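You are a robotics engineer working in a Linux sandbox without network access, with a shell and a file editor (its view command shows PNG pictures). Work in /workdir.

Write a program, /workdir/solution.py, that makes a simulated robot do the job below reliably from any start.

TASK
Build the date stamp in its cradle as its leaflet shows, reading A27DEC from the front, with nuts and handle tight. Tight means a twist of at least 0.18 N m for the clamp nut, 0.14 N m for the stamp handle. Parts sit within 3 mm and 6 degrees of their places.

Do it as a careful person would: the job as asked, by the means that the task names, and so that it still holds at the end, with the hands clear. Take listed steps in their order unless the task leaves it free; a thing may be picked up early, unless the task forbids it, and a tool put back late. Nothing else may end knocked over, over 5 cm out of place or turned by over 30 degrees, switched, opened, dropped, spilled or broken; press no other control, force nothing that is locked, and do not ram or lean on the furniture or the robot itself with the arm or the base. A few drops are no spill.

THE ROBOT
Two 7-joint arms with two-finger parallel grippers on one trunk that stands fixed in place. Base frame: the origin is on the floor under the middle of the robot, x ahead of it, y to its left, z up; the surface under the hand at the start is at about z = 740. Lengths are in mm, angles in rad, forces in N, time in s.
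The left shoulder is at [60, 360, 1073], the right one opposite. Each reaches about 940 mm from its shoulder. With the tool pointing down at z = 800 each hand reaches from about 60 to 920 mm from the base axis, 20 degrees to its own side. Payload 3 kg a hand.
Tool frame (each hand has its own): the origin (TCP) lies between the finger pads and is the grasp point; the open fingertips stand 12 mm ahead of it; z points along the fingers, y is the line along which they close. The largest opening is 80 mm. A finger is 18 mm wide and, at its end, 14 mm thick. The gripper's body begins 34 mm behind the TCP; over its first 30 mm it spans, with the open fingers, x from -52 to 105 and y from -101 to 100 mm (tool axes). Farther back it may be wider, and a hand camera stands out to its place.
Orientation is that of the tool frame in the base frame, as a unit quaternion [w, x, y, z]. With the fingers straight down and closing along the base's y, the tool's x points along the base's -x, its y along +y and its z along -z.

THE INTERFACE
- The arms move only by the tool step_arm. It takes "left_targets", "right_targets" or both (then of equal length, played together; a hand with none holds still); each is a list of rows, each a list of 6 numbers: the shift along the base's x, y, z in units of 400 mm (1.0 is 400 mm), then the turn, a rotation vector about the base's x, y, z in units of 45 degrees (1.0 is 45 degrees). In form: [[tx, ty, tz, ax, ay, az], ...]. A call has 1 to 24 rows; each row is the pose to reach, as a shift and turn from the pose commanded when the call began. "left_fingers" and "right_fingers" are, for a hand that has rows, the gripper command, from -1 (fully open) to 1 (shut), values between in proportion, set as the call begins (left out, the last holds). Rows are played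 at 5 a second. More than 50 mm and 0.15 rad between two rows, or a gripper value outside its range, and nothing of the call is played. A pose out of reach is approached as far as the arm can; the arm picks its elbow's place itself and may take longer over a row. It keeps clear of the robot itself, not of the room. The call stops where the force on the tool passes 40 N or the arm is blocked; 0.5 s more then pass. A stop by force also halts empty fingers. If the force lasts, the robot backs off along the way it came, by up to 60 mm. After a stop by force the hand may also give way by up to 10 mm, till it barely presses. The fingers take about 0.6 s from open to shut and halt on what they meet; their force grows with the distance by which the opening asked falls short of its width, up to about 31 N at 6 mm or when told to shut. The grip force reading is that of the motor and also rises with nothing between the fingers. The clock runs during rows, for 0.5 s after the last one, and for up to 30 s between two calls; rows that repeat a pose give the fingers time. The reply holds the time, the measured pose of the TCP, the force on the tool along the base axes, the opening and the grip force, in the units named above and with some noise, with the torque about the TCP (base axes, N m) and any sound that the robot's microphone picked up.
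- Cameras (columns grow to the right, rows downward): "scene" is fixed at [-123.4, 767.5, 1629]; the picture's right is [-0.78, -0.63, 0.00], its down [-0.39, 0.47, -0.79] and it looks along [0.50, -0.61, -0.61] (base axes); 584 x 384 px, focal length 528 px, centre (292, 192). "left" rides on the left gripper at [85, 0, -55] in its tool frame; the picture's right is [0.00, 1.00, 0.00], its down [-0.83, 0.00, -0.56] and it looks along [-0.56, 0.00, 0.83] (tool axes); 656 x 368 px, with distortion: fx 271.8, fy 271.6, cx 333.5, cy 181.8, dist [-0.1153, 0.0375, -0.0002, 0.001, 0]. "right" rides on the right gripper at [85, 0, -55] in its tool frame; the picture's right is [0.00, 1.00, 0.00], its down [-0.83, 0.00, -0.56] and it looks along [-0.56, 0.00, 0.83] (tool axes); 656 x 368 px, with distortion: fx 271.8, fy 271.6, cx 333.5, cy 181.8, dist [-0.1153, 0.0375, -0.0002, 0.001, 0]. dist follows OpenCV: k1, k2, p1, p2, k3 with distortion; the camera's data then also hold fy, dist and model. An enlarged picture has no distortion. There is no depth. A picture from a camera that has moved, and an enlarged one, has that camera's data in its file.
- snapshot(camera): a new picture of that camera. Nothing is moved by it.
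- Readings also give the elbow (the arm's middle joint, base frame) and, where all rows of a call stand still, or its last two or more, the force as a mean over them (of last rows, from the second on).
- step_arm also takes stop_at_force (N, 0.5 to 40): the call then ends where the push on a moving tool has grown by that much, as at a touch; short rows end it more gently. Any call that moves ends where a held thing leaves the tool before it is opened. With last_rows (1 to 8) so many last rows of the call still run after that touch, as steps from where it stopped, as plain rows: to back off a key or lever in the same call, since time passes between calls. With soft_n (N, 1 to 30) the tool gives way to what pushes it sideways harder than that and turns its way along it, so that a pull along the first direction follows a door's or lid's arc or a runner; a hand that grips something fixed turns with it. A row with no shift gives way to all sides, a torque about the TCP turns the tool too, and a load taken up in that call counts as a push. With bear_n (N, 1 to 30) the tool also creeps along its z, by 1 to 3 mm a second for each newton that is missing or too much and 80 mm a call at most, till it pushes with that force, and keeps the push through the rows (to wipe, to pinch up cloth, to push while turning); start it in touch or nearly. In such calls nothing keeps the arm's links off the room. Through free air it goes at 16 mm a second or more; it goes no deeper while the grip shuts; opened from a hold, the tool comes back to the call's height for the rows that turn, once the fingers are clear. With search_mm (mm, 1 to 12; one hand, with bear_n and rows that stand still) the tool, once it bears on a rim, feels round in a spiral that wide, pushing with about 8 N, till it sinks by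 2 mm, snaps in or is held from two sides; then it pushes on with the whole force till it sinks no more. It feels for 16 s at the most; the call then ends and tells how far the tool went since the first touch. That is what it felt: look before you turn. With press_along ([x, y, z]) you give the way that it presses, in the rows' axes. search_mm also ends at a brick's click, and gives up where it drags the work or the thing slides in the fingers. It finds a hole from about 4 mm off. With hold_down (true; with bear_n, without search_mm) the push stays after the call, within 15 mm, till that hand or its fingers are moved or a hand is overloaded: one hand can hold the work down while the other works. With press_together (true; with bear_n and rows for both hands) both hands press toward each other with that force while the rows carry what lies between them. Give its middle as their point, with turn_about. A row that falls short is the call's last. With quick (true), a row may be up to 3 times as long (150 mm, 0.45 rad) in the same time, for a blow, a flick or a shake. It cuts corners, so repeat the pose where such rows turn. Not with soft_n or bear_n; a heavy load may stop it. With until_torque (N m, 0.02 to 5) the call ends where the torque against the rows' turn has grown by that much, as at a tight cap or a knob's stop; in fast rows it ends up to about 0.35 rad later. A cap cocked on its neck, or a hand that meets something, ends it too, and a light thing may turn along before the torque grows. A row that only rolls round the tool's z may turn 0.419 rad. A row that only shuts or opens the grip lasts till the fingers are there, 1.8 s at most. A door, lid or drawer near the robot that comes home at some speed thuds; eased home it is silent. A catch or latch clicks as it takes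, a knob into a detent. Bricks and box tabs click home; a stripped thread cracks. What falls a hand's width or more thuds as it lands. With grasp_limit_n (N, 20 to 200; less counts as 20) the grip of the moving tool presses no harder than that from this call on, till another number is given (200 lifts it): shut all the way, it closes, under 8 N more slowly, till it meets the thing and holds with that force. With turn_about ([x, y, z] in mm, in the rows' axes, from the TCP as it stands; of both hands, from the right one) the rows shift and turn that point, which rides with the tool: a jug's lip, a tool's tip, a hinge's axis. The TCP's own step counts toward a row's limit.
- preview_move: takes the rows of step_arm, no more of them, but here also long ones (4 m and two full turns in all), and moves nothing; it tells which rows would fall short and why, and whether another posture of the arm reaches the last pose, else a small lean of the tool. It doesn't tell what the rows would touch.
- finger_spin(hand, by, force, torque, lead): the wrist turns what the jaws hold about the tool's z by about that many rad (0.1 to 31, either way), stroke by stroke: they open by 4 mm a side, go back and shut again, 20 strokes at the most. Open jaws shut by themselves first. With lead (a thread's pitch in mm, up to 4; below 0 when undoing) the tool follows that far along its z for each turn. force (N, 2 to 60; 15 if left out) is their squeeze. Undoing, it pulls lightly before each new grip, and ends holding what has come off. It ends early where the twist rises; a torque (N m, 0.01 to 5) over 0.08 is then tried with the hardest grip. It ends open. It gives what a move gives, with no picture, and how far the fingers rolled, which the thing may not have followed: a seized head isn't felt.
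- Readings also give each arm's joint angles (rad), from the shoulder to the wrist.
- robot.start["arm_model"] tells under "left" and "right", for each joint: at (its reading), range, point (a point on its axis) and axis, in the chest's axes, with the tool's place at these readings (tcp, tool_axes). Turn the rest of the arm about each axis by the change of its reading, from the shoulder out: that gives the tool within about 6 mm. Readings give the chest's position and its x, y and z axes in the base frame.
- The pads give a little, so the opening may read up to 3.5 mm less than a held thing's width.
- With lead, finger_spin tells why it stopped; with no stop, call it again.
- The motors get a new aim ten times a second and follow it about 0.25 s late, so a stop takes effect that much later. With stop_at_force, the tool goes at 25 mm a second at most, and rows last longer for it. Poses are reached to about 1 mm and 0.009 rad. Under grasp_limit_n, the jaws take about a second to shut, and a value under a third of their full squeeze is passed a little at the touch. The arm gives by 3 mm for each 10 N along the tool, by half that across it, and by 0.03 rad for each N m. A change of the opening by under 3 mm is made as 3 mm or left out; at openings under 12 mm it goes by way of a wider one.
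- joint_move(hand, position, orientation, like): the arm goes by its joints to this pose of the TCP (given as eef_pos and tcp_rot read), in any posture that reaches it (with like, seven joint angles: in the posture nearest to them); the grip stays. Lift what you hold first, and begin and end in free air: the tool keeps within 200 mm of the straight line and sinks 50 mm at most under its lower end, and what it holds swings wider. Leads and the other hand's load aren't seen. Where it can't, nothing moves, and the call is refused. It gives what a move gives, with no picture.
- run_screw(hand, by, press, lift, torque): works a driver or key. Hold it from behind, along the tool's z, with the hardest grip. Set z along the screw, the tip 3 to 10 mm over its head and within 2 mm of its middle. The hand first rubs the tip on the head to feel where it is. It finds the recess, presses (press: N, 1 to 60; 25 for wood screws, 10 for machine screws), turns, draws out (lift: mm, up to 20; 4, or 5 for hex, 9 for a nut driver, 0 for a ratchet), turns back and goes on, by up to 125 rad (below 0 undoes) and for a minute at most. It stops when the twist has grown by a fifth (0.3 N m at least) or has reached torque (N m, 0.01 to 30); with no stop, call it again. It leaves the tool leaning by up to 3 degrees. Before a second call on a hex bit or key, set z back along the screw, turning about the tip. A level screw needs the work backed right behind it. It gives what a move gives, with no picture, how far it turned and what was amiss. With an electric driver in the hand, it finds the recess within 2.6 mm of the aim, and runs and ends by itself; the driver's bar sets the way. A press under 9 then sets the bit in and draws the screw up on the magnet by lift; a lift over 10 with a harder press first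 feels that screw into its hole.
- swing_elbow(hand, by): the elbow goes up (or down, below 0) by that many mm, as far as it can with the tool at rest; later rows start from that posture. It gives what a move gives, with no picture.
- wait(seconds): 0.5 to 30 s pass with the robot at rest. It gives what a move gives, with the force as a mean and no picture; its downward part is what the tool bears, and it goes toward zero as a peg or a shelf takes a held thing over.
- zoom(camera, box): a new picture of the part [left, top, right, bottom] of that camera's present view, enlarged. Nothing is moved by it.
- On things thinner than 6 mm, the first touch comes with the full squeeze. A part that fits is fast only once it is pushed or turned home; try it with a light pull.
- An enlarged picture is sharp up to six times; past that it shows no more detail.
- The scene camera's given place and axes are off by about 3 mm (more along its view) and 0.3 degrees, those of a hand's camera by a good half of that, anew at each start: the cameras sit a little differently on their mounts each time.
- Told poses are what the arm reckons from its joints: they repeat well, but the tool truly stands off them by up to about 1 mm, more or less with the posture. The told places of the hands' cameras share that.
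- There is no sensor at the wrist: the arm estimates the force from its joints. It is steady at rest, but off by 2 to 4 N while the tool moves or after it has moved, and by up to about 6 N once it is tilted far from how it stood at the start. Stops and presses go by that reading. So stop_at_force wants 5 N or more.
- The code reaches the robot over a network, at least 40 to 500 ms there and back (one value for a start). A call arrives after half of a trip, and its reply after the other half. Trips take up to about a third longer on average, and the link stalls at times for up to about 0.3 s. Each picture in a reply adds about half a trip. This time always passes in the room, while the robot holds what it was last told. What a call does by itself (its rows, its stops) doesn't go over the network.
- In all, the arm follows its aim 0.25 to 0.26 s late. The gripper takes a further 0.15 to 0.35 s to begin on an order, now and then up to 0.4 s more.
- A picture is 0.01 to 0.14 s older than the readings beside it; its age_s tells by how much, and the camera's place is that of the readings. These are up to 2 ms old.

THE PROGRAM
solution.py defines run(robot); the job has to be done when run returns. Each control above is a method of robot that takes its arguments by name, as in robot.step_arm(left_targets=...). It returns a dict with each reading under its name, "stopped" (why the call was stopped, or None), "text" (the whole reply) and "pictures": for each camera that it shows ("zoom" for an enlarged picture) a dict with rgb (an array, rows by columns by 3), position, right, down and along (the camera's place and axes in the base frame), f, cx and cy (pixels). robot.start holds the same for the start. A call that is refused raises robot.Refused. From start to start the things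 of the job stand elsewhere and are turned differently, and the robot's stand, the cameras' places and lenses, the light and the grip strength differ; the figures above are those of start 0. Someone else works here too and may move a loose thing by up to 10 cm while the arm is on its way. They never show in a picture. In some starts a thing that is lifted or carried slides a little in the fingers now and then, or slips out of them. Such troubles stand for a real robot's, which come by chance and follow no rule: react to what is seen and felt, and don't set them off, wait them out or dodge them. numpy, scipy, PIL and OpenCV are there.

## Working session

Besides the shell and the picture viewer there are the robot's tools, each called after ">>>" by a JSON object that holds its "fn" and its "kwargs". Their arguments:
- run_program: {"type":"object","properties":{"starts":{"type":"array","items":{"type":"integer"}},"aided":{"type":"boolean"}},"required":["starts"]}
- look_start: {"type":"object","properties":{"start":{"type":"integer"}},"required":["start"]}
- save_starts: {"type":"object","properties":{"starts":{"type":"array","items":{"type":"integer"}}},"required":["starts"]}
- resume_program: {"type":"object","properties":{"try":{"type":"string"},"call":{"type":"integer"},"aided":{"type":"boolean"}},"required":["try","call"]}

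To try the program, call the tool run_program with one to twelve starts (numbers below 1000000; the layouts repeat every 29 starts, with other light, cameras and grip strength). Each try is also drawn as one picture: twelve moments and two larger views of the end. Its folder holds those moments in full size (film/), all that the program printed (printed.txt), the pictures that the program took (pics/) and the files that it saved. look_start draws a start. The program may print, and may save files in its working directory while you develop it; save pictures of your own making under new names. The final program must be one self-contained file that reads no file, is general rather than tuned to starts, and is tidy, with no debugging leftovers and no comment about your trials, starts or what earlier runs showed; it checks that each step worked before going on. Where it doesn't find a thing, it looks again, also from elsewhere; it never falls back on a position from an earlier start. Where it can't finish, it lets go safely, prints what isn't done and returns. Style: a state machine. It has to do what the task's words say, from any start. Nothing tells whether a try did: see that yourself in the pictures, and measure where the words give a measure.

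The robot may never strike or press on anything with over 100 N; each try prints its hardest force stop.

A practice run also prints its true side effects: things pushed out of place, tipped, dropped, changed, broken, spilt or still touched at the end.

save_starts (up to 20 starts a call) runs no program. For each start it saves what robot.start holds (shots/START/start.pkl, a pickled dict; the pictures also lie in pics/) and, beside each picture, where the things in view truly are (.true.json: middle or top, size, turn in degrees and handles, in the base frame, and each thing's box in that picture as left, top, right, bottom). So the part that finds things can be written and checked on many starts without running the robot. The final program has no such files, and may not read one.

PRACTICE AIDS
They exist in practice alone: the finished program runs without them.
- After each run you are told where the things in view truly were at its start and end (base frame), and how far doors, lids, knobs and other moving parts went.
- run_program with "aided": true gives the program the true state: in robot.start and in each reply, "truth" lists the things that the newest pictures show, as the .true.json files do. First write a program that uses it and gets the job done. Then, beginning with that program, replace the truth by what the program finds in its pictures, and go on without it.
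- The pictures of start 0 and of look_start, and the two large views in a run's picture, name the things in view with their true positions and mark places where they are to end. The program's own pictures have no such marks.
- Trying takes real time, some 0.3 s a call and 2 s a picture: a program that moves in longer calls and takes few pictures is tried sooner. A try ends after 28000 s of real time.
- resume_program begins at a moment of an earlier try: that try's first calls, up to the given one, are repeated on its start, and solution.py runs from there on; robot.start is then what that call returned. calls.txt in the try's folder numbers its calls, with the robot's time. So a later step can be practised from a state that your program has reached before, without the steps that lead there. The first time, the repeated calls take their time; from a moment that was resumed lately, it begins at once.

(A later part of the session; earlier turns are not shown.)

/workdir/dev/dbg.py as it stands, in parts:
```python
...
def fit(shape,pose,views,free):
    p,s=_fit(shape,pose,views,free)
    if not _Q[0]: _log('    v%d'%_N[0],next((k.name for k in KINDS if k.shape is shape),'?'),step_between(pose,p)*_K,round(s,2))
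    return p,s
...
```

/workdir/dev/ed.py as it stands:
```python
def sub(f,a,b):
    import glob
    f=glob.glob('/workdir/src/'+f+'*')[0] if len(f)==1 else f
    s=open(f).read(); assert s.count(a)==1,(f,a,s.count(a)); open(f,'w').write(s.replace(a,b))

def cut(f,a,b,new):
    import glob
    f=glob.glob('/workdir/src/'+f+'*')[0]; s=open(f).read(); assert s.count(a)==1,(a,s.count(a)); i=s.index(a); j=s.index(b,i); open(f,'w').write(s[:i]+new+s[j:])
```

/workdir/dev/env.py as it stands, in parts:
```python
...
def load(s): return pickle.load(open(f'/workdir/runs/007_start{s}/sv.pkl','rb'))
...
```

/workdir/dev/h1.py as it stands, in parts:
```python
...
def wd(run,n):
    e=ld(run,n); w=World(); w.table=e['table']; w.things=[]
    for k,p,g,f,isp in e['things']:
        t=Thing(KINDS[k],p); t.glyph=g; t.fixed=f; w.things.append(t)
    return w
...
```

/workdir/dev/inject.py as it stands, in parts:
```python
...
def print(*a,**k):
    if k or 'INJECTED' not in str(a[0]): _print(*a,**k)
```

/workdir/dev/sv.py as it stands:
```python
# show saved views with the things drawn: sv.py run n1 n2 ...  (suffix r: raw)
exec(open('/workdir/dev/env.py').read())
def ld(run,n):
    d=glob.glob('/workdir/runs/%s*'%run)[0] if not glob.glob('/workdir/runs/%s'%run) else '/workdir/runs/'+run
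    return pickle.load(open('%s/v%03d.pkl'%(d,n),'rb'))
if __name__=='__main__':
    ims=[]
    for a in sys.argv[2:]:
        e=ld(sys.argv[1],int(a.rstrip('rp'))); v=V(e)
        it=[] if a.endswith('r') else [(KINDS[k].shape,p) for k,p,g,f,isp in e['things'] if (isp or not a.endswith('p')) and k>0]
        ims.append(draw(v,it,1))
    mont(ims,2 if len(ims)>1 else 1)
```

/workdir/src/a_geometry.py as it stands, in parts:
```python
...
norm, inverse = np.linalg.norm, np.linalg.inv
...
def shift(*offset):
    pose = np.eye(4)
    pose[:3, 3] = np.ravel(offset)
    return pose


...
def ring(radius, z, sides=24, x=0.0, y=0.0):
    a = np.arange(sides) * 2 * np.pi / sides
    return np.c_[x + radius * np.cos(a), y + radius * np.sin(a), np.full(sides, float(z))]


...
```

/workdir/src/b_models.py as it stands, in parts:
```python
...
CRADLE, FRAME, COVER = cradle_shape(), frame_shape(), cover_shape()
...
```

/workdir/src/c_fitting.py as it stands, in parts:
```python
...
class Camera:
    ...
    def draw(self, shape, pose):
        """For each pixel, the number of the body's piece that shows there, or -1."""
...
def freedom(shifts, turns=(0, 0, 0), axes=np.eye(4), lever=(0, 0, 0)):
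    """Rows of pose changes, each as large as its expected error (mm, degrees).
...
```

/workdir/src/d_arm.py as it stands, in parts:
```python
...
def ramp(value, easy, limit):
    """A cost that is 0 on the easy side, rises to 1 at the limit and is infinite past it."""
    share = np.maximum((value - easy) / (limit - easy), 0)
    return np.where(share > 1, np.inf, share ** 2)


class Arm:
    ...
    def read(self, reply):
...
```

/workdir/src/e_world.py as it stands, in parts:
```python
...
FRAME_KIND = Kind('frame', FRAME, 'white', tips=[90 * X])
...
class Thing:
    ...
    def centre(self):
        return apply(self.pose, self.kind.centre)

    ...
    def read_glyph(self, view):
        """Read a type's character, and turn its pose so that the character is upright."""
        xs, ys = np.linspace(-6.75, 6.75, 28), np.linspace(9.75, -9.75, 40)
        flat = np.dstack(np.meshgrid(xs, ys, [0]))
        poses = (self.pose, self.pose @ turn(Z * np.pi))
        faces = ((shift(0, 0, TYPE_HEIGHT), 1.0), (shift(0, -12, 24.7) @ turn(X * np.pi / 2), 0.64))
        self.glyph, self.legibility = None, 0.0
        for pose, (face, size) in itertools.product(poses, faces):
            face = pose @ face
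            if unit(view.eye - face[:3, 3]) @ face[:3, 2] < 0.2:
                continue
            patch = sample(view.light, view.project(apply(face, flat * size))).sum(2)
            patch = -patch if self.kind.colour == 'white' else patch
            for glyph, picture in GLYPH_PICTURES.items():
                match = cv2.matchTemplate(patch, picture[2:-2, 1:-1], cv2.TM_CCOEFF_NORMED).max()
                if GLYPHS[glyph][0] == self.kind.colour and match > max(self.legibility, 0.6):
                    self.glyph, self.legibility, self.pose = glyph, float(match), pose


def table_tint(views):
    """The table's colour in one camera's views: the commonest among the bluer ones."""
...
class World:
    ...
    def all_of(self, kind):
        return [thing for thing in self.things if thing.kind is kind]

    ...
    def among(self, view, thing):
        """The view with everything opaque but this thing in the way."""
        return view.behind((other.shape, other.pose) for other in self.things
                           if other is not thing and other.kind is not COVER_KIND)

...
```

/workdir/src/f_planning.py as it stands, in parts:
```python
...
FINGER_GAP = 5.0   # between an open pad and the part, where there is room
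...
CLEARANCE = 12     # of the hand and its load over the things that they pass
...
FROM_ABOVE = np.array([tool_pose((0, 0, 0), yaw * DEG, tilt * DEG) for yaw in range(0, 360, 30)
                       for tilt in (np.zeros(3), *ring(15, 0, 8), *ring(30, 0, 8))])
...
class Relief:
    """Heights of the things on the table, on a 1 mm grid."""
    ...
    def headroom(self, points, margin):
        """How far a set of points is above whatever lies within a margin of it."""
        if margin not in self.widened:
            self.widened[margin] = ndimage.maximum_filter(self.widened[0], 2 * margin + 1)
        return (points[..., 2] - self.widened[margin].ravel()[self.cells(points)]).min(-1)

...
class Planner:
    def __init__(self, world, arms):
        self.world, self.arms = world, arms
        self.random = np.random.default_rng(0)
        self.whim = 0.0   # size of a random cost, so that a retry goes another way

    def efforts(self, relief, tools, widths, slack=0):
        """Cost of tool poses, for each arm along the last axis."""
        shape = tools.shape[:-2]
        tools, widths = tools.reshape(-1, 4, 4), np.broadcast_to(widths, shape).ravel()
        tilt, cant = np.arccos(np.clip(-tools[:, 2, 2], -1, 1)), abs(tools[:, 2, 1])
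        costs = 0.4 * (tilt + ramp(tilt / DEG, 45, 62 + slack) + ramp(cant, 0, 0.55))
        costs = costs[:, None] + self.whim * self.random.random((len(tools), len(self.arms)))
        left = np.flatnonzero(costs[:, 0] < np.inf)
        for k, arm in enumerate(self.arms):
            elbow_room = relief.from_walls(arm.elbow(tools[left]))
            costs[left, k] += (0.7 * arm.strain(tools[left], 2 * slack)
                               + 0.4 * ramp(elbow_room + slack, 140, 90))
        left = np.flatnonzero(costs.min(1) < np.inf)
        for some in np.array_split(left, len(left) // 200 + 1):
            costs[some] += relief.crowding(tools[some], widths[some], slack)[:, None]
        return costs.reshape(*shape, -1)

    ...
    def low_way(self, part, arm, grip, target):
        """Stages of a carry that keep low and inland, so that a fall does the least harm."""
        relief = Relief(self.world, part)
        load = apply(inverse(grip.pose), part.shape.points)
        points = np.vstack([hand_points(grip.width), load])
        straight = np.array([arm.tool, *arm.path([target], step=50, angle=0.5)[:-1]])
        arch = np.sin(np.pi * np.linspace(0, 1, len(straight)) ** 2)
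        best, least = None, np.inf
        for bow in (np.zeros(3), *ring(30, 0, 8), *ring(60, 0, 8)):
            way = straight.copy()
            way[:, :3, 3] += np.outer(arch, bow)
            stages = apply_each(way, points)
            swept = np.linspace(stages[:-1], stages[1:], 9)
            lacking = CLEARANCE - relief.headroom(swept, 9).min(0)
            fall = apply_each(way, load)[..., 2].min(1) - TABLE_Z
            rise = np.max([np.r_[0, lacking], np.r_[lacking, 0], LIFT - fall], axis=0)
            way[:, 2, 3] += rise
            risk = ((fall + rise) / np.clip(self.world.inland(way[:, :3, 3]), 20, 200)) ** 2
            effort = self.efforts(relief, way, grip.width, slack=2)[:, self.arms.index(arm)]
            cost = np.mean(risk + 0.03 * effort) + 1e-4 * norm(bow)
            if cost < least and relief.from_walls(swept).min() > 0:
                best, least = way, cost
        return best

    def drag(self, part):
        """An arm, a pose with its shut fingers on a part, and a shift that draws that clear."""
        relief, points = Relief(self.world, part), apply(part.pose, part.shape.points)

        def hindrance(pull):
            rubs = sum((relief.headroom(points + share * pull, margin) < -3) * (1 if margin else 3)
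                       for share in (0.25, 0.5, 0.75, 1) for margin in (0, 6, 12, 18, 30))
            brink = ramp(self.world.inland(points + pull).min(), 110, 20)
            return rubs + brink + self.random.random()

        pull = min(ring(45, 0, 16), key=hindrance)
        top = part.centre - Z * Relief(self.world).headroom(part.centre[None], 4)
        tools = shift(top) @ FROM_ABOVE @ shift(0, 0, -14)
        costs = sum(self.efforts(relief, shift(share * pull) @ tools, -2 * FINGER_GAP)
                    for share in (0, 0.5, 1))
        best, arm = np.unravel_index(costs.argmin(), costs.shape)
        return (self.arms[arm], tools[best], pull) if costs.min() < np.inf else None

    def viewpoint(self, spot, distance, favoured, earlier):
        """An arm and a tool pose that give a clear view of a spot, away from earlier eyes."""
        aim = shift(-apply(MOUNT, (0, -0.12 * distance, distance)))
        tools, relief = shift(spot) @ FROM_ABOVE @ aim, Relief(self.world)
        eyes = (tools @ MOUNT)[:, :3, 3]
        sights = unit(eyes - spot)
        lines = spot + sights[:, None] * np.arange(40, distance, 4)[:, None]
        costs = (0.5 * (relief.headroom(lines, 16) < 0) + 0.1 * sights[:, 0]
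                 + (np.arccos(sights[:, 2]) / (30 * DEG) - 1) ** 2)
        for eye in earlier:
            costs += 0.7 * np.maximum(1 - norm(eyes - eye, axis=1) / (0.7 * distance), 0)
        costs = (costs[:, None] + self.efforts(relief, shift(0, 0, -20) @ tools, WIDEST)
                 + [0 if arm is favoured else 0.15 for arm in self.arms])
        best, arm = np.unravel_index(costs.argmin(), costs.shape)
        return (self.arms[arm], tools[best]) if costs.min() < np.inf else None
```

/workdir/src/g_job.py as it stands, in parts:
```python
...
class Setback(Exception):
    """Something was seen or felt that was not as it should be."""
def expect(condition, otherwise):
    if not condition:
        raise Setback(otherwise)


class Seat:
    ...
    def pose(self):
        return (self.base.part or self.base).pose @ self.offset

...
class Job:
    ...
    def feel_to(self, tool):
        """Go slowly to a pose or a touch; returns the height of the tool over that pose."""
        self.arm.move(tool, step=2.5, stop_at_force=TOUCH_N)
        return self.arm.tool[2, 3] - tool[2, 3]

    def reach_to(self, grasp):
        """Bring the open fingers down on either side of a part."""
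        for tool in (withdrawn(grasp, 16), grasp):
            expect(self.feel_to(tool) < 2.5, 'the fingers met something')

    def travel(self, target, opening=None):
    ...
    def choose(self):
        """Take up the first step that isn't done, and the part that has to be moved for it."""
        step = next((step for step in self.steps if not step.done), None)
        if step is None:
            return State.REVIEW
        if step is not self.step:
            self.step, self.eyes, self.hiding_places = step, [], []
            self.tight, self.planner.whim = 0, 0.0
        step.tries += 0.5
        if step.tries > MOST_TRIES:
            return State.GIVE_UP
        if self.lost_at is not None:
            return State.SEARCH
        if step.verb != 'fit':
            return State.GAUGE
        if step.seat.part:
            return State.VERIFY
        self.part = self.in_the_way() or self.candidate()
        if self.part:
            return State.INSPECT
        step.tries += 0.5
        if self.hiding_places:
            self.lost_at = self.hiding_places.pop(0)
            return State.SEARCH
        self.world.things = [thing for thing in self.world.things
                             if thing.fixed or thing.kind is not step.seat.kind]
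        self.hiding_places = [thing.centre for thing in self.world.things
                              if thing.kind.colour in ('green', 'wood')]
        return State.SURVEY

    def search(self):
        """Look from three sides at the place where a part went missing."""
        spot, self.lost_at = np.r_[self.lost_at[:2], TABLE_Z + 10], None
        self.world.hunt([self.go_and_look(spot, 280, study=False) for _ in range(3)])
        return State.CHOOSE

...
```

>>> {"fn": "run_program", "kwargs": {"starts": [116,122,95,104,105,108,112,114]}}

```text
start 116: the program ran to its end; ended at 1542 s after 809 calls; force stops 0; side effects: none; picture: runs/038_start116/film.png
truly, at the start (base frame, mm): type frame middle [476.0, -179.0, 762.0], turned 81.0 degrees; letter a type middle [723.0, 314.0, 756.0], turned -130.0 degrees; figure two type middle [520.0, 26.0, 756.0], turned -26.0 degrees; figure seven type middle [448.0, -22.0, 756.0], turned 172.0 degrees; letter d type middle [726.0, 161.0, 756.0], turned -143.0 degrees; letter e type middle [455.0, 88.0, 756.0], turned 67.0 degrees; letter c type middle [542.0, -143.0, 756.0], turned 112.0 degrees; clear cover middle [557.0, -459.0, 759.0], turned 113.0 degrees; clamp nut middle [724.0, -193.0, 749.0], turned 29.0 degrees; clamp nut middle [628.0, -234.0, 749.0], turned -110.0 degrees; stamp handle middle [790.0, -415.0, 755.0], turned 85.0 degrees; cover rest middle [540.0, -388.0, 746.0], turned -58.0 degrees; letter b type middle [640.0, 230.0, 762.0], turned -90.0 degrees; letter holder middle [640.0, 190.0, 749.0], turned -90.0 degrees; figure three type middle [520.0, 210.0, 762.0], turned -90.0 degrees; figure four type middle [520.0, 170.0, 762.0], turned -90.0 degrees
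truly, at the end (base frame, mm): type frame middle [635.0, -75.0, 782.0], turned 90.0 degrees; letter a type middle [635.0, -27.0, 772.0], turned -90.0 degrees; figure two type middle [635.0, -46.0, 772.0], turned -90.0 degrees; figure seven type middle [635.0, -66.0, 772.0], turned -90.0 degrees; letter d type middle [635.0, -85.0, 772.0], turned -90.0 degrees; letter e type middle [635.0, -105.0, 772.0], turned -90.0 degrees; letter c type middle [635.0, -124.0, 772.0], turned -90.0 degrees; clear cover middle [636.0, -75.0, 796.0], turned 90.0 degrees; clamp nut middle [635.0, -2.0, 805.0], turned 32.0 degrees; clamp nut middle [635.0, -148.0, 805.0], turned -150.0 degrees; stamp handle middle [636.0, -75.0, 832.0], turned 34.0 degrees; cover rest middle [540.0, -388.0, 746.0], turned -58.0 degrees; figure three type middle [520.0, 210.0, 762.0], turned -90.0 degrees; figure four type middle [520.0, 170.0, 762.0], turned -90.0 degrees; figure holder middle [520.0, 190.0, 749.0], turned -90.0 degrees; letter b type middle [640.0, 230.0, 762.0], turned -90.0 degrees
truly, parts that move: spray bottle trigger turns from 0 (shut) to 20 (open) degrees: -0 at the start, -0 to -0 on the way, -0 at the end
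The stamp is built.

start 122: the program ran to its end; ended at 1906 s after 942 calls; force stops 0; side effects: none; picture: runs/038_start122/film.png
truly, at the start (base frame, mm): type frame middle [564.0, -411.0, 762.0], turned -166.0 degrees; letter a type middle [813.0, 234.0, 756.0], turned -171.0 degrees; figure two type middle [711.0, 1.0, 756.0], turned 10.0 degrees; figure seven type middle [544.0, 26.0, 756.0], turned 60.0 degrees; letter d type middle [648.0, 397.0, 756.0], turned 125.0 degrees; letter e type middle [748.0, 187.0, 756.0], turned 27.0 degrees; letter c type middle [474.0, -9.0, 756.0], turned -55.0 degrees; clear cover middle [569.0, -256.0, 760.0], turned 88.0 degrees; clamp nut middle [656.0, -194.0, 749.0], turned -67.0 degrees; clamp nut middle [625.0, -302.0, 749.0], turned -157.0 degrees; stamp handle middle [702.0, -366.0, 755.0], turned 96.0 degrees; letter holder middle [640.0, 240.0, 749.0], turned -90.0 degrees; letter b type middle [640.0, 280.0, 762.0], turned -90.0 degrees; figure four type middle [520.0, 220.0, 762.0], turned -90.0 degrees; figure three type middle [520.0, 260.0, 762.0], turned -90.0 degrees; figure holder middle [520.0, 240.0, 749.0], turned -90.0 degrees
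truly, at the end (base frame, mm): type frame middle [635.0, -25.0, 782.0], turned -90.0 degrees; letter a type middle [635.0, 23.0, 772.0], turned -90.0 degrees; figure two type middle [635.0, 4.0, 772.0], turned -90.0 degrees; figure seven type middle [635.0, -16.0, 772.0], turned -90.0 degrees; letter d type middle [635.0, -35.0, 772.0], turned -90.0 degrees; letter e type middle [635.0, -55.0, 772.0], turned -90.0 degrees; letter c type middle [635.0, -74.0, 772.0], turned -90.0 degrees; clear cover middle [636.0, -26.0, 796.0], turned 90.0 degrees; clamp nut middle [635.0, -98.0, 805.0], turned -45.0 degrees; clamp nut middle [635.0, 48.0, 805.0], turned 12.0 degrees; stamp handle middle [636.0, -26.0, 832.0], turned 82.0 degrees; figure three type middle [520.0, 260.0, 762.0], turned -90.0 degrees; figure four type middle [520.0, 220.0, 762.0], turned -90.0 degrees; figure holder middle [520.0, 240.0, 749.0], turned -90.0 degrees; cover rest middle [555.0, -299.0, 746.0], turned -93.0 degrees; letter b type middle [640.0, 280.0, 762.0], turned -90.0 degrees
fit the type 7: stopped (left hand): the held thing left the tool; the commanded pose is now the measured one
The stamp is built.

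start 95: the program ran to its end; ended at 2215 s after 1193 calls; force stops 0; side effects: none; picture: runs/038_start95/film.png
truly, at the start (base frame, mm): type frame middle [862.0, -148.0, 762.0], turned 87.0 degrees; letter a type middle [687.0, 337.0, 756.0], turned -67.0 degrees; figure two type middle [623.0, 130.0, 756.0], turned -121.0 degrees; figure seven type middle [857.0, 188.0, 756.0], turned 66.0 degrees; letter d type middle [557.0, 269.0, 756.0], turned 53.0 degrees; letter e type middle [633.0, 470.0, 756.0], turned -31.0 degrees; letter c type middle [800.0, 172.0, 756.0], turned 156.0 degrees; clear cover middle [615.0, -134.0, 748.0], turned -170.0 degrees; clamp nut middle [799.0, -110.0, 749.0], turned -112.0 degrees; clamp nut middle [795.0, -235.0, 749.0], turned -64.0 degrees; stamp handle middle [780.0, -317.0, 755.0], turned 157.0 degrees; figure four type middle [620.0, 270.0, 762.0], turned -90.0 degrees; figure three type middle [620.0, 310.0, 762.0], turned -90.0 degrees; figure holder middle [620.0, 290.0, 749.0], turned -90.0 degrees; cover rest middle [700.0, -245.0, 746.0], turned -90.0 degrees; letter b type middle [740.0, 330.0, 762.0], turned -90.0 degrees
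truly, at the end (base frame, mm): type frame middle [735.0, 25.0, 782.0], turned 90.0 degrees; letter a type middle [735.0, 74.0, 772.0], turned -90.0 degrees; figure two type middle [735.0, 54.0, 772.0], turned -90.0 degrees; figure seven type middle [735.0, 35.0, 772.0], turned -89.0 degrees; letter d type middle [735.0, 15.0, 772.0], turned -90.0 degrees; letter e type middle [735.0, -4.0, 772.0], turned -90.0 degrees; letter c type middle [735.0, -24.0, 772.0], turned -90.0 degrees; clear cover middle [735.0, 25.0, 796.0], turned 90.0 degrees; clamp nut middle [735.0, -48.0, 805.0], turned 170.0 degrees; clamp nut middle [735.0, 98.0, 805.0], turned 35.0 degrees; stamp handle middle [735.0, 25.0, 832.0], turned -73.0 degrees; figure three type middle [620.0, 310.0, 762.0], turned -90.0 degrees; figure four type middle [620.0, 270.0, 762.0], turned -90.0 degrees; figure holder middle [620.0, 290.0, 749.0], turned -90.0 degrees
fit the type A: stopped in row 5 (left hand): the held thing left the tool; the commanded pose is now the measured one
fit the type E: it did not go home
fit the clear cover: stopped (left hand): the held thing left the tool; the commanded pose is now the measured one
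fit the clear cover: the cover cannot be taken as it lies
fit the clear cover: the cover cannot be reached
fit the clear cover: the cover cannot be reached
fit the clear cover: the cover cannot be reached
fit the clear cover: the cover cannot be reached
The stamp is built.

start 104: the program ran to its end; ended at 2812 s after 1354 calls; force stops 0; side effects: none; picture: runs/038_start104/film.png
truly, at the start (base frame, mm): type frame middle [424.0, -189.0, 762.0], turned 90.0 degrees; letter a type middle [530.0, 132.0, 756.0], turned 91.0 degrees; figure two type middle [668.0, 54.0, 756.0], turned -126.0 degrees; figure seven type middle [459.0, -17.0, 756.0], turned -66.0 degrees; letter d type middle [698.0, -150.0, 756.0], turned 88.0 degrees; letter e type middle [675.0, 237.0, 756.0], turned -106.0 degrees; letter c type middle [689.0, 377.0, 756.0], turned 119.0 degrees; clear cover middle [526.0, -51.0, 756.0], turned 97.0 degrees; clamp nut middle [754.0, -168.0, 749.0], turned -54.0 degrees; clamp nut middle [650.0, -220.0, 749.0], turned -68.0 degrees; stamp handle middle [732.0, -245.0, 755.0], turned 1.0 degrees; figure four type middle [470.0, 220.0, 762.0], turned -90.0 degrees; letter b type middle [590.0, 280.0, 762.0], turned -90.0 degrees; letter holder middle [590.0, 240.0, 749.0], turned -90.0 degrees; figure three type middle [470.0, 260.0, 762.0], turned -90.0 degrees; figure holder middle [470.0, 240.0, 749.0], turned -90.0 degrees
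truly, at the end (base frame, mm): type frame middle [585.0, -25.0, 782.0], turned 90.0 degrees; letter a type middle [585.0, 24.0, 772.0], turned -90.0 degrees; figure two type middle [585.0, 4.0, 772.0], turned -90.0 degrees; figure seven type middle [585.0, -15.0, 772.0], turned -91.0 degrees; letter d type middle [585.0, -35.0, 772.0], turned -90.0 degrees; letter e type middle [585.0, -54.0, 772.0], turned -89.0 degrees; letter c type middle [586.0, -74.0, 772.0], turned -90.0 degrees; clear cover middle [585.0, -25.0, 796.0], turned 90.0 degrees; clamp nut middle [585.0, 48.0, 805.0], turned 9.0 degrees; clamp nut middle [585.0, -98.0, 805.0], turned -42.0 degrees; stamp handle middle [585.0, -25.0, 832.0], turned -162.0 degrees; figure three type middle [470.0, 260.0, 762.0], turned -90.0 degrees; figure four type middle [470.0, 220.0, 762.0], turned -90.0 degrees; figure holder middle [470.0, 240.0, 749.0], turned -90.0 degrees; cover rest middle [550.0, -295.0, 746.0], turned -90.0 degrees; letter b type middle [590.0, 280.0, 762.0], turned -90.0 degrees
fit the type D: the type cannot be taken as it lies
The stamp is built.

start 105: the program ran to its end; ended at 1211 s after 688 calls; force stops 0; side effects: none; picture: runs/038_start105/film.png
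truly, at the start (base frame, mm): type frame middle [513.0, -241.0, 762.0], turned -9.0 degrees; letter a type middle [697.0, 192.0, 756.0], turned 76.0 degrees; figure two type middle [699.0, 141.0, 756.0], turned -159.0 degrees; figure seven type middle [444.0, 54.0, 748.0], turned -112.0 degrees; letter d type middle [596.0, 313.0, 756.0], turned -161.0 degrees; letter e type middle [411.0, 146.0, 756.0], turned 50.0 degrees; letter c type middle [455.0, 284.0, 756.0], turned 137.0 degrees; clear cover middle [500.0, -81.0, 748.0], turned -138.0 degrees; clamp nut middle [759.0, -189.0, 749.0], turned -51.0 degrees; clamp nut middle [721.0, -305.0, 749.0], turned -82.0 degrees; stamp handle middle [800.0, -383.0, 755.0], turned 136.0 degrees; figure three type middle [506.0, 129.0, 762.0], turned -89.0 degrees; figure four type middle [506.0, 89.0, 762.0], turned -89.0 degrees; letter b type middle [640.0, 230.0, 762.0], turned -90.0 degrees; figure holder middle [506.0, 109.0, 749.0], turned -89.0 degrees; cover rest middle [600.0, -345.0, 746.0], turned -90.0 degrees
truly, at the end (base frame, mm): type frame middle [635.0, -75.0, 782.0], turned 90.0 degrees; letter a type middle [636.0, -26.0, 772.0], turned -90.0 degrees; figure two type middle [636.0, -45.0, 772.0], turned -90.0 degrees; figure seven type middle [636.0, -65.0, 772.0], turned -90.0 degrees; letter d type middle [636.0, -85.0, 772.0], turned -90.0 degrees; letter e type middle [636.0, -104.0, 772.0], turned -90.0 degrees; letter c type middle [516.0, -204.0, 748.0], turned 91.0 degrees; clear cover middle [500.0, -81.0, 748.0], turned -138.0 degrees; clamp nut middle [759.0, -189.0, 749.0], turned -51.0 degrees; clamp nut middle [721.0, -305.0, 749.0], turned -82.0 degrees; stamp handle middle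 [800.0, -383.0, 755.0], turned 136.0 degrees; cover rest middle [600.0, -345.0, 746.0], turned -90.0 degrees; figure three type middle [506.0, 129.0, 762.0], turned -89.0 degrees; letter b type middle [640.0, 230.0, 762.0], turned -90.0 degrees
fit the type C: the fingers met something
fit the type C: the fingers met something
fit the type C: the fingers met something
fit the type C: the fingers met something
fit the type C: the fingers met something
fit the type C: the fingers met something
Not done: fit the type C, fit the clear cover, fit the right clamp nut, run down the right clamp nut, fit the left clamp nut, run down the left clamp nut, tighten the left clamp nut, fit the stamp handle, run down the stamp handle, tighten the stamp handle.

start 108: the program ran to its end; ended at 2069 s after 1072 calls; force stops 0; side effects: none; picture: runs/038_start108/film.png
truly, at the start (base frame, mm): type frame middle [590.0, -261.0, 762.0], turned 95.0 degrees; letter a type middle [816.0, 11.0, 756.0], turned 93.0 degrees; figure two type middle [549.0, 290.0, 756.0], turned 54.0 degrees; figure seven type middle [537.0, 141.0, 756.0], turned 15.0 degrees; letter d type middle [546.0, -5.0, 756.0], turned 26.0 degrees; letter e type middle [606.0, -20.0, 756.0], turned 68.0 degrees; letter c type middle [807.0, 265.0, 756.0], turned -172.0 degrees; clear cover middle [679.0, -138.0, 759.0], turned 104.0 degrees; clamp nut middle [812.0, -127.0, 749.0], turned -91.0 degrees; clamp nut middle [813.0, -343.0, 749.0], turned 46.0 degrees; stamp handle middle [715.0, -437.0, 755.0], turned 70.0 degrees; figure three type middle [620.0, 260.0, 762.0], turned -90.0 degrees; figure four type middle [620.0, 220.0, 762.0], turned -90.0 degrees; figure holder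 middle [620.0, 240.0, 749.0], turned -90.0 degrees; letter b type middle [740.0, 280.0, 762.0], turned -90.0 degrees; letter holder middle [740.0, 240.0, 749.0], turned -90.0 degrees
truly, at the end (base frame, mm): type frame middle [735.0, -25.0, 782.0], turned 90.0 degrees; letter a type middle [735.0, 23.0, 772.0], turned -90.0 degrees; figure two type middle [735.0, 4.0, 772.0], turned -90.0 degrees; figure seven type middle [735.0, -16.0, 772.0], turned -90.0 degrees; letter d type middle [735.0, -35.0, 772.0], turned -90.0 degrees; letter e type middle [735.0, -55.0, 772.0], turned -90.0 degrees; letter c type middle [735.0, -74.0, 772.0], turned -90.0 degrees; clear cover middle [736.0, -25.0, 796.0], turned 90.0 degrees; clamp nut middle [735.0, 48.0, 805.0], turned 0.0 degrees; clamp nut middle [735.0, -98.0, 805.0], turned 93.0 degrees; stamp handle middle [736.0, -25.0, 832.0], turned -154.0 degrees; figure three type middle [620.0, 260.0, 762.0], turned -90.0 degrees; figure four type middle [620.0, 220.0, 762.0], turned -90.0 degrees; figure holder middle [620.0, 240.0, 749.0], turned -90.0 degrees
The stamp is built.

start 112: the program ran to its end; ended at 2118 s after 1137 calls; force stops 0; side effects: none; picture: runs/038_start112/film.png
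truly, at the start (base frame, mm): type frame middle [583.0, -117.0, 762.0], turned -63.0 degrees; letter a type middle [681.0, 203.0, 756.0], turned 152.0 degrees; figure two type middle [685.0, 452.0, 756.0], turned -105.0 degrees; figure seven type middle [558.0, 381.0, 756.0], turned 159.0 degrees; letter d type middle [540.0, 123.0, 756.0], turned -134.0 degrees; letter e type middle [610.0, 3.0, 756.0], turned -12.0 degrees; letter c type middle [834.0, 358.0, 756.0], turned 19.0 degrees; clear cover middle [714.0, -157.0, 760.0], turned -91.0 degrees; clamp nut middle [817.0, -28.0, 749.0], turned -32.0 degrees; clamp nut middle [835.0, -274.0, 749.0], turned -70.0 degrees; stamp handle middle [813.0, -182.0, 755.0], turned 4.0 degrees; figure four type middle [620.0, 270.0, 762.0], turned -90.0 degrees; cover rest middle [682.0, -285.0, 746.0], turned -104.0 degrees; figure three type middle [620.0, 310.0, 762.0], turned -90.0 degrees; figure holder middle [620.0, 290.0, 749.0], turned -90.0 degrees; letter b type middle [740.0, 330.0, 762.0], turned -90.0 degrees
truly, at the end (base frame, mm): type frame middle [735.0, 25.0, 782.0], turned -90.0 degrees; letter a type middle [735.0, 74.0, 772.0], turned -90.0 degrees; figure two type middle [735.0, 54.0, 772.0], turned -90.0 degrees; figure seven type middle [735.0, 35.0, 772.0], turned -90.0 degrees; letter d type middle [735.0, 15.0, 772.0], turned -90.0 degrees; letter e type middle [735.0, -4.0, 772.0], turned -90.0 degrees; letter c type middle [735.0, -24.0, 772.0], turned -90.0 degrees; clear cover middle [735.0, 26.0, 796.0], turned -89.0 degrees; clamp nut middle [735.0, 98.0, 805.0], turned -39.0 degrees; clamp nut middle [735.0, -48.0, 805.0], turned 57.0 degrees; stamp handle middle [735.0, 25.0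, 832.0], turned 144.0 degrees; figure three type middle [620.0, 310.0, 762.0], turned -90.0 degrees; figure four type middle [620.0, 270.0, 762.0], turned -90.0 degrees; figure holder middle [620.0, 290.0, 749.0], turned -90.0 degrees
The stamp is built.

start 114: the program ran to its end; ended at 3095 s after 1424 calls; force stops 0; side effects: none; picture: runs/038_start114/film.png
truly, at the start (base frame, mm): type frame middle [592.0, -234.0, 762.0], turned 126.0 degrees; letter a type middle [633.0, 60.0, 756.0], turned -159.0 degrees; figure two type middle [557.0, 105.0, 756.0], turned 170.0 degrees; figure seven type middle [623.0, 396.0, 756.0], turned -18.0 degrees; letter d type middle [802.0, -89.0, 756.0], turned 55.0 degrees; letter e type middle [684.0, 121.0, 756.0], turned 100.0 degrees; letter c type middle [797.0, 172.0, 756.0], turned -143.0 degrees; clear cover middle [632.0, -57.0, 755.0], turned 130.0 degrees; clamp nut middle [731.0, -228.0, 749.0], turned -91.0 degrees; clamp nut middle [804.0, -325.0, 749.0], turned 54.0 degrees; stamp handle middle [804.0, -460.0, 755.0], turned 160.0 degrees; figure four type middle [620.0, 170.0, 762.0], turned -90.0 degrees; figure three type middle [620.0, 210.0, 762.0], turned -90.0 degrees; figure holder middle [620.0, 190.0, 749.0], turned -90.0 degrees; letter b type middle [740.0, 230.0, 762.0], turned -90.0 degrees; letter holder middle [740.0, 190.0, 749.0], turned -90.0 degrees
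truly, at the end (base frame, mm): type frame middle [735.0, -75.0, 782.0], turned 90.0 degrees; letter a type middle [735.0, -26.0, 772.0], turned -89.0 degrees; figure two type middle [735.0, -45.0, 772.0], turned -89.0 degrees; figure seven type middle [735.0, -65.0, 772.0], turned -90.0 degrees; letter d type middle [735.0, -85.0, 772.0], turned -90.0 degrees; letter e type middle [735.0, -104.0, 772.0], turned -90.0 degrees; letter c type middle [735.0, -124.0, 772.0], turned -90.0 degrees; clear cover middle [735.0, -75.0, 796.0], turned 90.0 degrees; clamp nut middle [735.0, -148.0, 805.0], turned -130.0 degrees; clamp nut middle [735.0, -2.0, 805.0], turned 112.0 degrees; stamp handle middle [735.0, -75.0, 832.0], turned -164.0 degrees; figure three type middle [620.0, 210.0, 762.0], turned -90.0 degrees
truly, parts that move: spray bottle trigger turns from 0 (shut) to 20 (open) degrees: -0 at the start, -0 to -0 on the way, -0 at the end
fit the left clamp nut: the nut cannot be taken as it lies
fit the left clamp nut: the nut cannot be reached
fit the left clamp nut: the nut cannot be reached
fit the left clamp nut: the nut cannot be reached
fit the left clamp nut: the nut cannot be reached
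fit the left clamp nut: the nut cannot be reached
fit the left clamp nut: the nut cannot be reached
fit the left clamp nut: the nut cannot be reached
fit the left clamp nut: the nut cannot be reached
fit the left clamp nut: the nut cannot be reached
The stamp is built.
```

```bash
cd /workdir; grep -c INJECTED runs/038*/trace.txt | cut -c10- | tr '\n' ' '; grep -c NOWAY runs/038*/trace.txt | cut -d: -f2 | tr '\n' ' '; echo; grep -h DEV runs/038*/trace.txt | wc -l; grep -h DEV runs/038*/trace.txt | python3 -c "
import sys,re,numpy as np
L=[(np.array(l.split('[')[1].split(']')[0].split(),float),re.sub(r'\s+',' ',l)) for l in sys.stdin]
for d,l in sorted(L,key=lambda x:-np.linalg.norm(x[0]))[:6]: print(l)"; grep -h ELBOW runs/038*/trace.txt | wc -l; n=$(grep -n 'fit type C' runs/038_start105/trace.txt | head -1 | cut -d: -f1); tail -n +$n runs/038_start105/trace.txt | grep -E 'locate|plan|!!| new |feel' | sed -E 's/ +/ /g' | cut -c1-135 | head -44
```

```text
start104/trace.txt:7 start105/trace.txt:2 start108/trace.txt:3 start112/trace.txt:5 start114/trace.txt:7 start116/trace.txt:3 start122/trace.txt:3 start95/trace.txt:2 2 0 0 1 0 1 1 0 
55
 DEV [ -7.67 6.51 -22.45] 52 [ 1.05 0.12 -0.96 -0.19 -0.63 0.18 0.63] 
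 DEV [ -0.73 2.25 -12.54] 47 [ 0.54 0.12 -0.52 -0.16 -0.42 0.13 0.33] 
 DEV [ -3.1 2.06 -12.14] 39 [ 0.57 -0.08 -0.48 0.02 -0.4 -0.14 0.33] 
 DEV [ 1. -3.71 -10.81] 70 [-0.4 0.01 0.41 0.21 0.41 -0.01 -0.31] 
 DEV [ -0.91 -1.91 -10.7 ] 62 [ 0.43 0.17 -0.3 0.02 0.16 0.22 -0.67] 
 DEV [ 1.19 3.8 -9.98] 47 [ 0.14 0.14 -0.26 0.04 0.48 -0.38 -0.32] 
208
 v79 locate True type C [455.2 284.2 740.1 136.5 0. ] 0.77
 plan ('left', 24, 'lean', np.float64(10.0), '[-0.69 0. 23.94]', 'tilts', [10, 10], '[756. 192. 740. 45. 0.]', False) 1s
 feel [-0.7 -0.13 0.35 -0.12 -0.19 -0.04]
 feel [ 0.6 -0.13 -0.45 -0.12 -0.19 -0.04]
 plan ('left', 24, 'lean', np.float64(9.6), '[-0.95 0.01 23.25]', 'tilts', [10, 10], '[ 756. 192. 740. -135. 0.]', False) 2s
 !! INJECTED: the held thing left the tool open 0.0 [552.5 268.5 803.2 161.7 172.3]
 v84 new type None [578.6 252.4 749.2 62.4 89.8] 0.65
 v88 locate True type None [578.6 252.2 749.4 172. 90.5] 0.69
 plan ('left', 24, 'lean', np.float64(110.0), '[-11.28 0. 15.9 ]', 'tilts', [20, 20], '[ 516. -188. 748. -90. 90.]', False) 6s
 feel [ 0.52 0.15 0.68 -0.19 -0.12 -0.06]
 feel [ 0.22 -0.44 6.18 0.07 -0.74 0.11]
 !! the fingers met something open 33.8 [594.3 248.6 766.2 169.1 159.8]
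 v93 locate True type None [578.5 252. 749. 161.8 91.3] 0.67
 plan ('left', 24, 'lean', np.float64(100.0), '[-11.82 0. 17.92]', 'tilts', [9, 10], '[ 516. -188. 748. -90. 90.]', False) 6s
 feel [-0.11 0.2 0.37 0.2 0.1 -0.06]
 feel [ 0.98 -0.24 8.27 -0.15 0.02 -0.09]
 !! the fingers met something open 33.8 [597.4 248.4 769. 169.2 171.2]
 v98 locate True type D [578.6 252.2 748.9 -1.3 90.6] 0.71
 v106 new type None [618.6 245.6 748. 170.5 90. ] 0.79
 v108 locate True type None [578. 252.1 748.3 -10.9 90. ] 0.79
 plan ('left', 24, 'lean', np.float64(90.0), '[-8. 0. 20.]', 'tilts', [0, 0], '[ 516. -188. 748. -90. 90.]', False) 6s
 feel [ 0.91 0.1 -0.02 -0.09 0.24 -0.28]
 feel [ 0.81 0.1 13.58 0.2 -0.36 0.07]
 !! the fingers met something open 34.4 [599.2 248.3 770.2 169.2 179.6]
 v113 locate True type None [ 578.4 252.1 748.7 -117.3 90.1] 0.7
 plan ('left', 24, 'lean', np.float64(100.0), '[-13.79 0. 17.57]', 'tilts', [10, 10], '[ 516. -188. 748. -90. 90.]', False) 6s
 feel [ 0.36 0.36 -0.13 -0.35 0. 0.02]
 feel [ 0.17 0.05 6.17 0.31 -0.29 0.09]
 !! the fingers met something open 33.8 [596.2 248.6 768.6 169.1 169.9]
 v118 locate True type None [ 578.6 251.8 749.5 -169.8 90.6] 0.69
 plan ('left', 24, 'lean', np.float64(100.0), '[-13.79 0. 17.57]', 'tilts', [9, 10], '[ 504.7 -192.7 748. -45. 90. ]', False) 6s
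 feel [ 0.94 0.28 -0.14 0.06 -0.04 0.12]
 feel [0.45 0.14 5.86 0.18 0.06 0.13]
 !! the fingers met something open 33.8 [596.3 248.7 768.5 169.3 170.7]
 v123 locate True type D [578.7 252.2 749.1 20.3 90.4] 0.71
 v143 new type None [580.5 254.5 748. -12.5 90. ] 0.8
 v145 locate True type None [578.4 252.6 747.8 -10.8 90. ] 0.87
 plan ('left', 24, 'lean', np.float64(100.0), '[-13.79 0. 17.57]', 'tilts', [10, 10], '[ 516. -188. 748. -90. 90.]', False) 6s
 feel [-0.27 0.5 -0.38 -0.08 -0.02 -0.17]
 feel [ 0.53 -0.3 6.22 0.12 -0.26 -0.03]
 !! the fingers met something open 34.3 [596.6 248.3 768.5 169.2 169.8]
 v150 locate True type None [578.7 251.9 748.9 -64. 89.7] 0.77
 plan ('left', 24, 'lean', np.float64(110.0), '[-13.16 0. 15.21]', 'tilts', [20, 20], '[ 516. -188. 748. -90. 90.]', False) 6s
 feel [ 0.17 -0.36 -0.01 -0.09 0.02 0.07]
```

```bash
cd /workdir && for r in 114 95; do grep -B7 -A14 'cannot be reached' runs/038_start$r/trace.txt | grep -E 'locate|plan \(' | sed -E 's/ +/ /g' | cut -c1-120 | (head -3; tail -3); done; grep 'new holder' runs/038_start105/trace.txt | sed -E 's/ +/ /g' | head -4; grep -h -B4 -E 'DEV \[ *(-7.67|-0.73|-3.1 |1\. )' runs/038*/trace.txt | sed -E 's/ +/ /g' | cut -c1-130; for d in runs/038*; do grep ELBOW $d/trace.txt | python3 -c "
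import sys,re
L=[float(re.findall(r'-?[\d.]+',l.split('[')[1])[1]) for l in sys.stdin]; print('$d'[14:],len(L),min(L or [0]),end='; ')"; done
```

```text
 v197 locate True nut None [869.8 -83. 746.5 139.8 48.1] 0.6
 v201 locate True nut None [868.9 -83.3 746.4 142.3 47.9] 0.8
 v205 locate True nut None [868.9 -83.4 747. 141.6 48.1] 0.75
 v120 locate True cover None [760.7 63.8 753.9 90.6 5.5] 0.42
 v124 locate True cover None [766.8 60.4 747.3 90.2 24.8] 0.49
 v128 locate True cover None [760.6 59.4 741.2 90. 12.5] 0.5
 v12 new holder None [641.5 190.8 740. 90. 0. ] 0.89
 v12 new holder None [507.2 108.8 740. 90.9 0. ] 0.87
 plan ('right', 16, 'lean', np.float64(61.2), '[ -0.11 -13.47 27.62]', 'tilts', [30, 61], '[ 456. 0. 740. -135. 0.]', False) 8s
 way [806. 811. 815. 814. 808.]
 DEV [ 4.39 0.62 -9.46] 45 [ 0.64 -0.09 -0.51 0.06 -0.86 -0.28 0.81]
 ELBOW right [171.9, -187.1, 1325.9] [ 1.24 0.46 -0.64 2.43 -0.51 0.12 -0.79] [499.3 -78.8 815.3]
 DEV [ -7.67 6.51 -22.45] 52 [ 1.05 0.12 -0.96 -0.19 -0.63 0.18 0.63]
--
 v85 held type [-0.08 0.01 -0.19 -0.03 -0.27 0.11] 0.85
581 CARRY fit type E right 2.5
 plan ('right', 24, 'lean', np.float64(60.3), '[11.93 -0.01 26.97]', 'tilts', [30, 60], '[612. 0. 740. 135. 0.]', False) 8s
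 way [801. 808. 812. 812. 807.]
 DEV [ -3.1 2.06 -12.14] 39 [ 0.57 -0.08 -0.48 0.02 -0.4 -0.14 0.33]
 DEV [ -0.73 2.25 -12.54] 47 [ 0.54 0.12 -0.52 -0.16 -0.42 0.13 0.33]
--
 DEV [ 0.32 -4.09 -2.75] 13 [-0.17 -0.19 0.14 0.17 0.16 -0.28 0. ]
 DEV [ 2.22 -2.62 -8.04] 21 [-0.37 -0.09 0.34 0.04 0.23 -0.16 -0.16]
 DEV [-0.57 -3.29 -8.04] 8 [-0.39 0.01 0.39 -0. 0.4 -0.01 -0.3 ]
 ELBOW right [332.0, -337.0, 1252.9] [-0.1 0.77 0.64 1.95 0.71 0.35 -1.89] [611.6 -10.8 812.3]
 DEV [ 1. -3.71 -10.81] 70 [-0.4 0.01 0.41 0.21 0.41 -0.01 -0.31]
104 54 -464.0; 105 13 -421.9; 108 25 -433.1; 112 28 -422.0; 114 27 -442.1; 116 30 -446.9; 122 26 -433.1; 95 5 -424.9; 
```

```bash
cd /workdir && cat > /tmp/e2.py <<'EOF'
exec(open('/workdir/dev/ed.py').read())
sub('f', '''        best, least = None, np.inf
''', '''        sway = int(20 * norm(straight[:, :2, 2], axis=1).max())   # a tilted hand strays on the way
        best, least = None, np.inf
''')
sub('f', 'lacking = CLEARANCE - relief.headroom(swept, 9).min(0)', 'lacking = CLEARANCE + sway - relief.headroom(swept, 9 + sway // 2).min(0)')
sub('f', '''        self.whim = 0.0   # size of a random cost, so that a retry goes another way
''', '''        self.whim = 0.0   # size of a random cost, so that a retry goes another way
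        self.bumps = []   # tool poses at which the fingers have met something
''')
sub('f', '''        costs = costs[:, None] + self.whim *''', '''        bumped = sum((norm(((tools - bump) @ [0, 0, 10, 1])[:, :2], axis=1) < 4)
                     & (abs(tools[:, :3, 1] @ bump[:3, 1]) > 0.9) for bump in self.bumps)
        costs += 4 * ramp(bumped, 0, 1.5)
        costs = costs[:, None] + self.whim *''')
cut('f', '        pull = min(ring(45, 0, 16), key=hindrance)', '    def viewpoint', '''        pulls = ring(45, 0, 16)
        top = part.centre - Z * Relief(self.world).headroom(part.centre[None], 4)
        tools = shift(top) @ FROM_ABOVE @ shift(0, 0, -14)
        ways = np.array([[shift(share * pull) @ tools for share in (0, 0.5, 1)] for pull in pulls])
        costs = self.efforts(relief, ways, -2 * FINGER_GAP).sum(1)
        costs += np.reshape([hindrance(pull) for pull in pulls], (-1, 1, 1))
        way, best, arm = np.unravel_index(costs.argmin(), costs.shape)
        return (self.arms[arm], tools[best], pulls[way]) if costs.min() < np.inf else None

''')
sub('g', '''            expect(self.feel_to(tool) < 2.5, 'the fingers met something')
''', '''            if self.feel_to(tool) > 2.5:
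                self.planner.bumps.append(self.arm.tool)
                raise Setback('the fingers met something')
''')
sub('g', 'self.tight, self.planner.whim = 0, 0.0', 'self.tight, self.planner.whim, self.planner.bumps = 0, 0.0, []')
sub('e', '''                    self.glyph, self.legibility, self.pose = glyph, float(match), pose
''', '''                    self.glyph, self.legibility, self.pose = glyph, float(match), pose
        if self.pose[2, 2] < 0.5:   # on a lying type, the character is seen too slantwise to trust
            self.glyph = None
''')
EOF
python3 /tmp/e2.py; awk 'length>100{print FILENAME":"FNR": "$0}' src/*.py; grep -B9 -A9 'did not go home' runs/038_start95/trace.txt | sed -E 's/ +/ /g' | cut -c1-125; cat runs/038*/trace.txt | python3 -c "
import sys,re,numpy as np
t=0;D={}
for l in sys.stdin:
    m=re.search(r\"'tilts', \[(\d+), (\d+)\",l)
    if m: t=max(map(int,m.groups()))//10*10
    if ' way ' in l: ok='NOWAY' not in l
    if 'DEV' in l and ok: D.setdefault(t,[]).append(np.linalg.norm(np.array(l.split('[')[1].split(']')[0].split(),float)).round())
print({k:(len(v),float(max(v))) for k,v in D.items()})"
```

```text
425 CARRY fit type E left 0.5
 plan ('left', 24, 'lean', np.float64(0.3), '[-0.03 0.11 34.09]', 'tilts', [0, 0], '[734.8 -2.2 756.8 -89.8 0.1]', True) 0s
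 way [814. 814. 814. 814. 814. 814. 815. 828. 834. 835. 836.]
 v73 held type [-0. -0. 0.02 -0. 0. -0. ] 0.81
439 INSERT fit type E left 0.5
 v74 frame [-0.32 -0.5 -0.26 0. -0. -0.06] 0.71
 feel [ 0.98 0.04 0.56 -0.1 0.28 -0.04]
 feel [ 0.58 0.34 24.86 -0.1 0.28 -0.04]
 R the left tool went since the first touch: [-1.1, -2.4, -10.2] | stopped in row 3 (left hand): it sank and bears again, or 
 !! it did not go home open 23.0 [734.3 -4.6 800.2 90.6 179.6]
449 RECOVER fit type E left 1.5
450 CARRY fit type E left 1.5
 plan ('left', 24, 'lean', np.float64(0.3), '[-0.03 0.11 34.11]', 'tilts', [0, 0], '[734.5 -2.7 756.5 -89.8 0.1]', True) 0s
 way [834. 839.]
 v75 held type [ 0. 0. -0.04 0. 0. -0. ] 0.82
454 INSERT fit type E left 1.5
 v76 frame [ 0.17 -1.23 0.07 0. -0. 0.03] 0.74
 feel [-0.11 -0.73 0.12 -0.1 -0.2 -0.07]
 feel [ 0.39 -0.13 4.62 -0.02 0.04 -0.15]
{50: (26, 11.0), 60: (13, 25.0), 40: (5, 10.0), 0: (5, 4.0), 10: (2, 4.0)}
```

```bash
cd /workdir && head -n $(grep -n 'did not go home' runs/038_start95/trace.txt | cut -d: -f1) runs/038_start95/trace.txt | grep -E ' frame \[|True\) ' | sed -E "s/ +/ /g; s/plan.*tilts', //" | cut -c1-70 | tail -19; grep -c 'since the first touch' runs/03[468]*/trace.txt | cut -d: -f2 | tr '\n' ' '; grep -h -B6 'since the first touch' runs/03[468]*/trace.txt | grep INSERT | awk '{print $4,$5}' | sort | uniq -c | tr '\n' ' '
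```

```text
 [0, 0], '[735.5 72.7 755.7 -90.1 0.1]', True) 0s
 [0, 0], '[735.5 72.7 755.7 -90.1 0.1]', True) 0s
 v35 frame [0.31 0.59 0.7 0. 0. 0.3 ] 0.67
 v36 frame [ 0.32 0.37 0.16 0. -0. -0.06] 0.69
 [0, 0], '[735.9 54.2 756.6 -89.9 0.1]', True) 0s
 [0, 0], '[735.9 54.2 756.6 -89.9 0.1]', True) 0s
 v43 frame [-0.08 0.17 -0.04 -0. 0. 0.04] 0.72
 v44 frame [-0.04 0.12 0.14 -0. -0. -0. ] 0.71
 [0, 0], '[735.9 35. 756.8 -89.8 0.1]', True) 0s
 [0, 0], '[735.9 35. 756.8 -89.8 0.1]', True) 0s
 v58 frame [-0.16 0.15 0.09 -0. 0. -0.09] 0.74
 v59 frame [-0.02 2.12 -0.25 -0. 0. 0.12] 0.71
 [0, 0], '[735.8 17.8 756.6 -89.8 0.1]', True) 0s
 [0, 0], '[735.8 17.8 756.6 -89.8 0.1]', True) 0s
 v66 frame [ 0.01 -0.57 0.11 0. 0. 0.04] 0.73
 v67 frame [-1.04 0.09 0.05 -0. -0. -0. ] 0.71
 [0, 0], '[734.8 -2.2 756.8 -89.8 0.1]', True) 0s
 [0, 0], '[734.8 -2.2 756.8 -89.8 0.1]', True) 0s
 v74 frame [-0.32 -0.5 -0.26 0. -0. -0.06] 0.71
1 1 0 1 0 0 0 2 2 1 0 0 0 0 2 0 0 0 0 0 0 1 0 0 1 0 0 3       4 clear cover       3 stamp handle       1 type 2       1 type C       2 type D       1 type E       3 type frame 
```

```bash
cd /workdir && head -12 dev/h1.py | cut -c1-200; cat > dev/t95.py <<'EOF'
import sys; sys.argv=sys.argv[:1]
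exec(open('dev/h1.py').read())
F0=wd('038_start95',58).all_of(FRAME_KIND)[0].pose; ims=[]
for n in (58,59,66,67,74,76):
    w=wd('038_start95',n); F=w.all_of(FRAME_KIND)[0]; v=w.among(V(pickle.load(open('runs/038_start95/v%03d.pkl'%n,'rb'))),F)
    R=[fit(FRAME,shift(0,dy,0)@F0,[v],freedom((1.2,1.2,1.2),(0,0,.6))) for dy in(-1,0,2)]
    print(n,v.pose[:3,2],*['%s %.2f'%((p-F0)[:3,3],s) for p,s in R])
    if n in(59,74): ims.append(draw(v,[(FRAME,R[2][0])],1))
cv2.imwrite('dev/m.png',np.hstack(ims))
EOF
python3 dev/t95.py
```

```text
__name__='x'
exec(open('dev/sv.py').read())
def wd(run,n):
    e=ld(run,n); w=World(); w.table=e['table']; w.things=[]
    for k,p,g,f,isp in e['things']:
        t=Thing(KINDS[k],p); t.glyph=g; t.fixed=f; w.things.append(t)
    return w
def W(run,n): e=ld(run,n); return V(e).sort_colours(e['tint'])
def trial(run,w,ns,c,name):
    t0=time.time(); n0=list(w.things); log=[]; cr=w.credit
    def credit(t,*a): r=cr(t,*a); log.append((r,t)); return r
    w.credit=credit; w.hunt([W(run,n) for n in ns[:3]]); new=[t for t in w.things if t not in n0]
58 [-0.   -0.56 -0.83] [-0.16  0.11  0.05] 0.74 [-0.16  0.15  0.09] 0.74 [-0.16  0.22  0.14] 0.74
59 [ 0.   -0.57 -0.82] [-0.16 -0.34 -0.04] 0.69 [-0.18  2.26 -0.18] 0.71 [-0.17  2.33 -0.14] 0.72
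66 [ 0.01 -0.56 -0.83] [-0.15 -2.05  0.15] 0.74 [-0.15 -0.29 -0.09] 0.74 [-0.16  1.4  -0.03] 0.74
67 [-0.   -0.56 -0.83] [-1.19  0.95 -0.47] 0.71 [-1.2   1.3  -0.28] 0.71 [-1.21  1.88  0.04] 0.71
74 [ 0.   -0.56 -0.83] [-1.51 -1.   -0.33] 0.78 [-1.52 -0.28 -0.28] 0.74 [-1.52  1.43 -0.24] 0.71
76 [-0.   -0.56 -0.83] [-1.34 -1.22 -0.14] 0.75 [-1.34 -0.4  -0.16] 0.71 [-1.35  1.84 -0.15] 0.69
```

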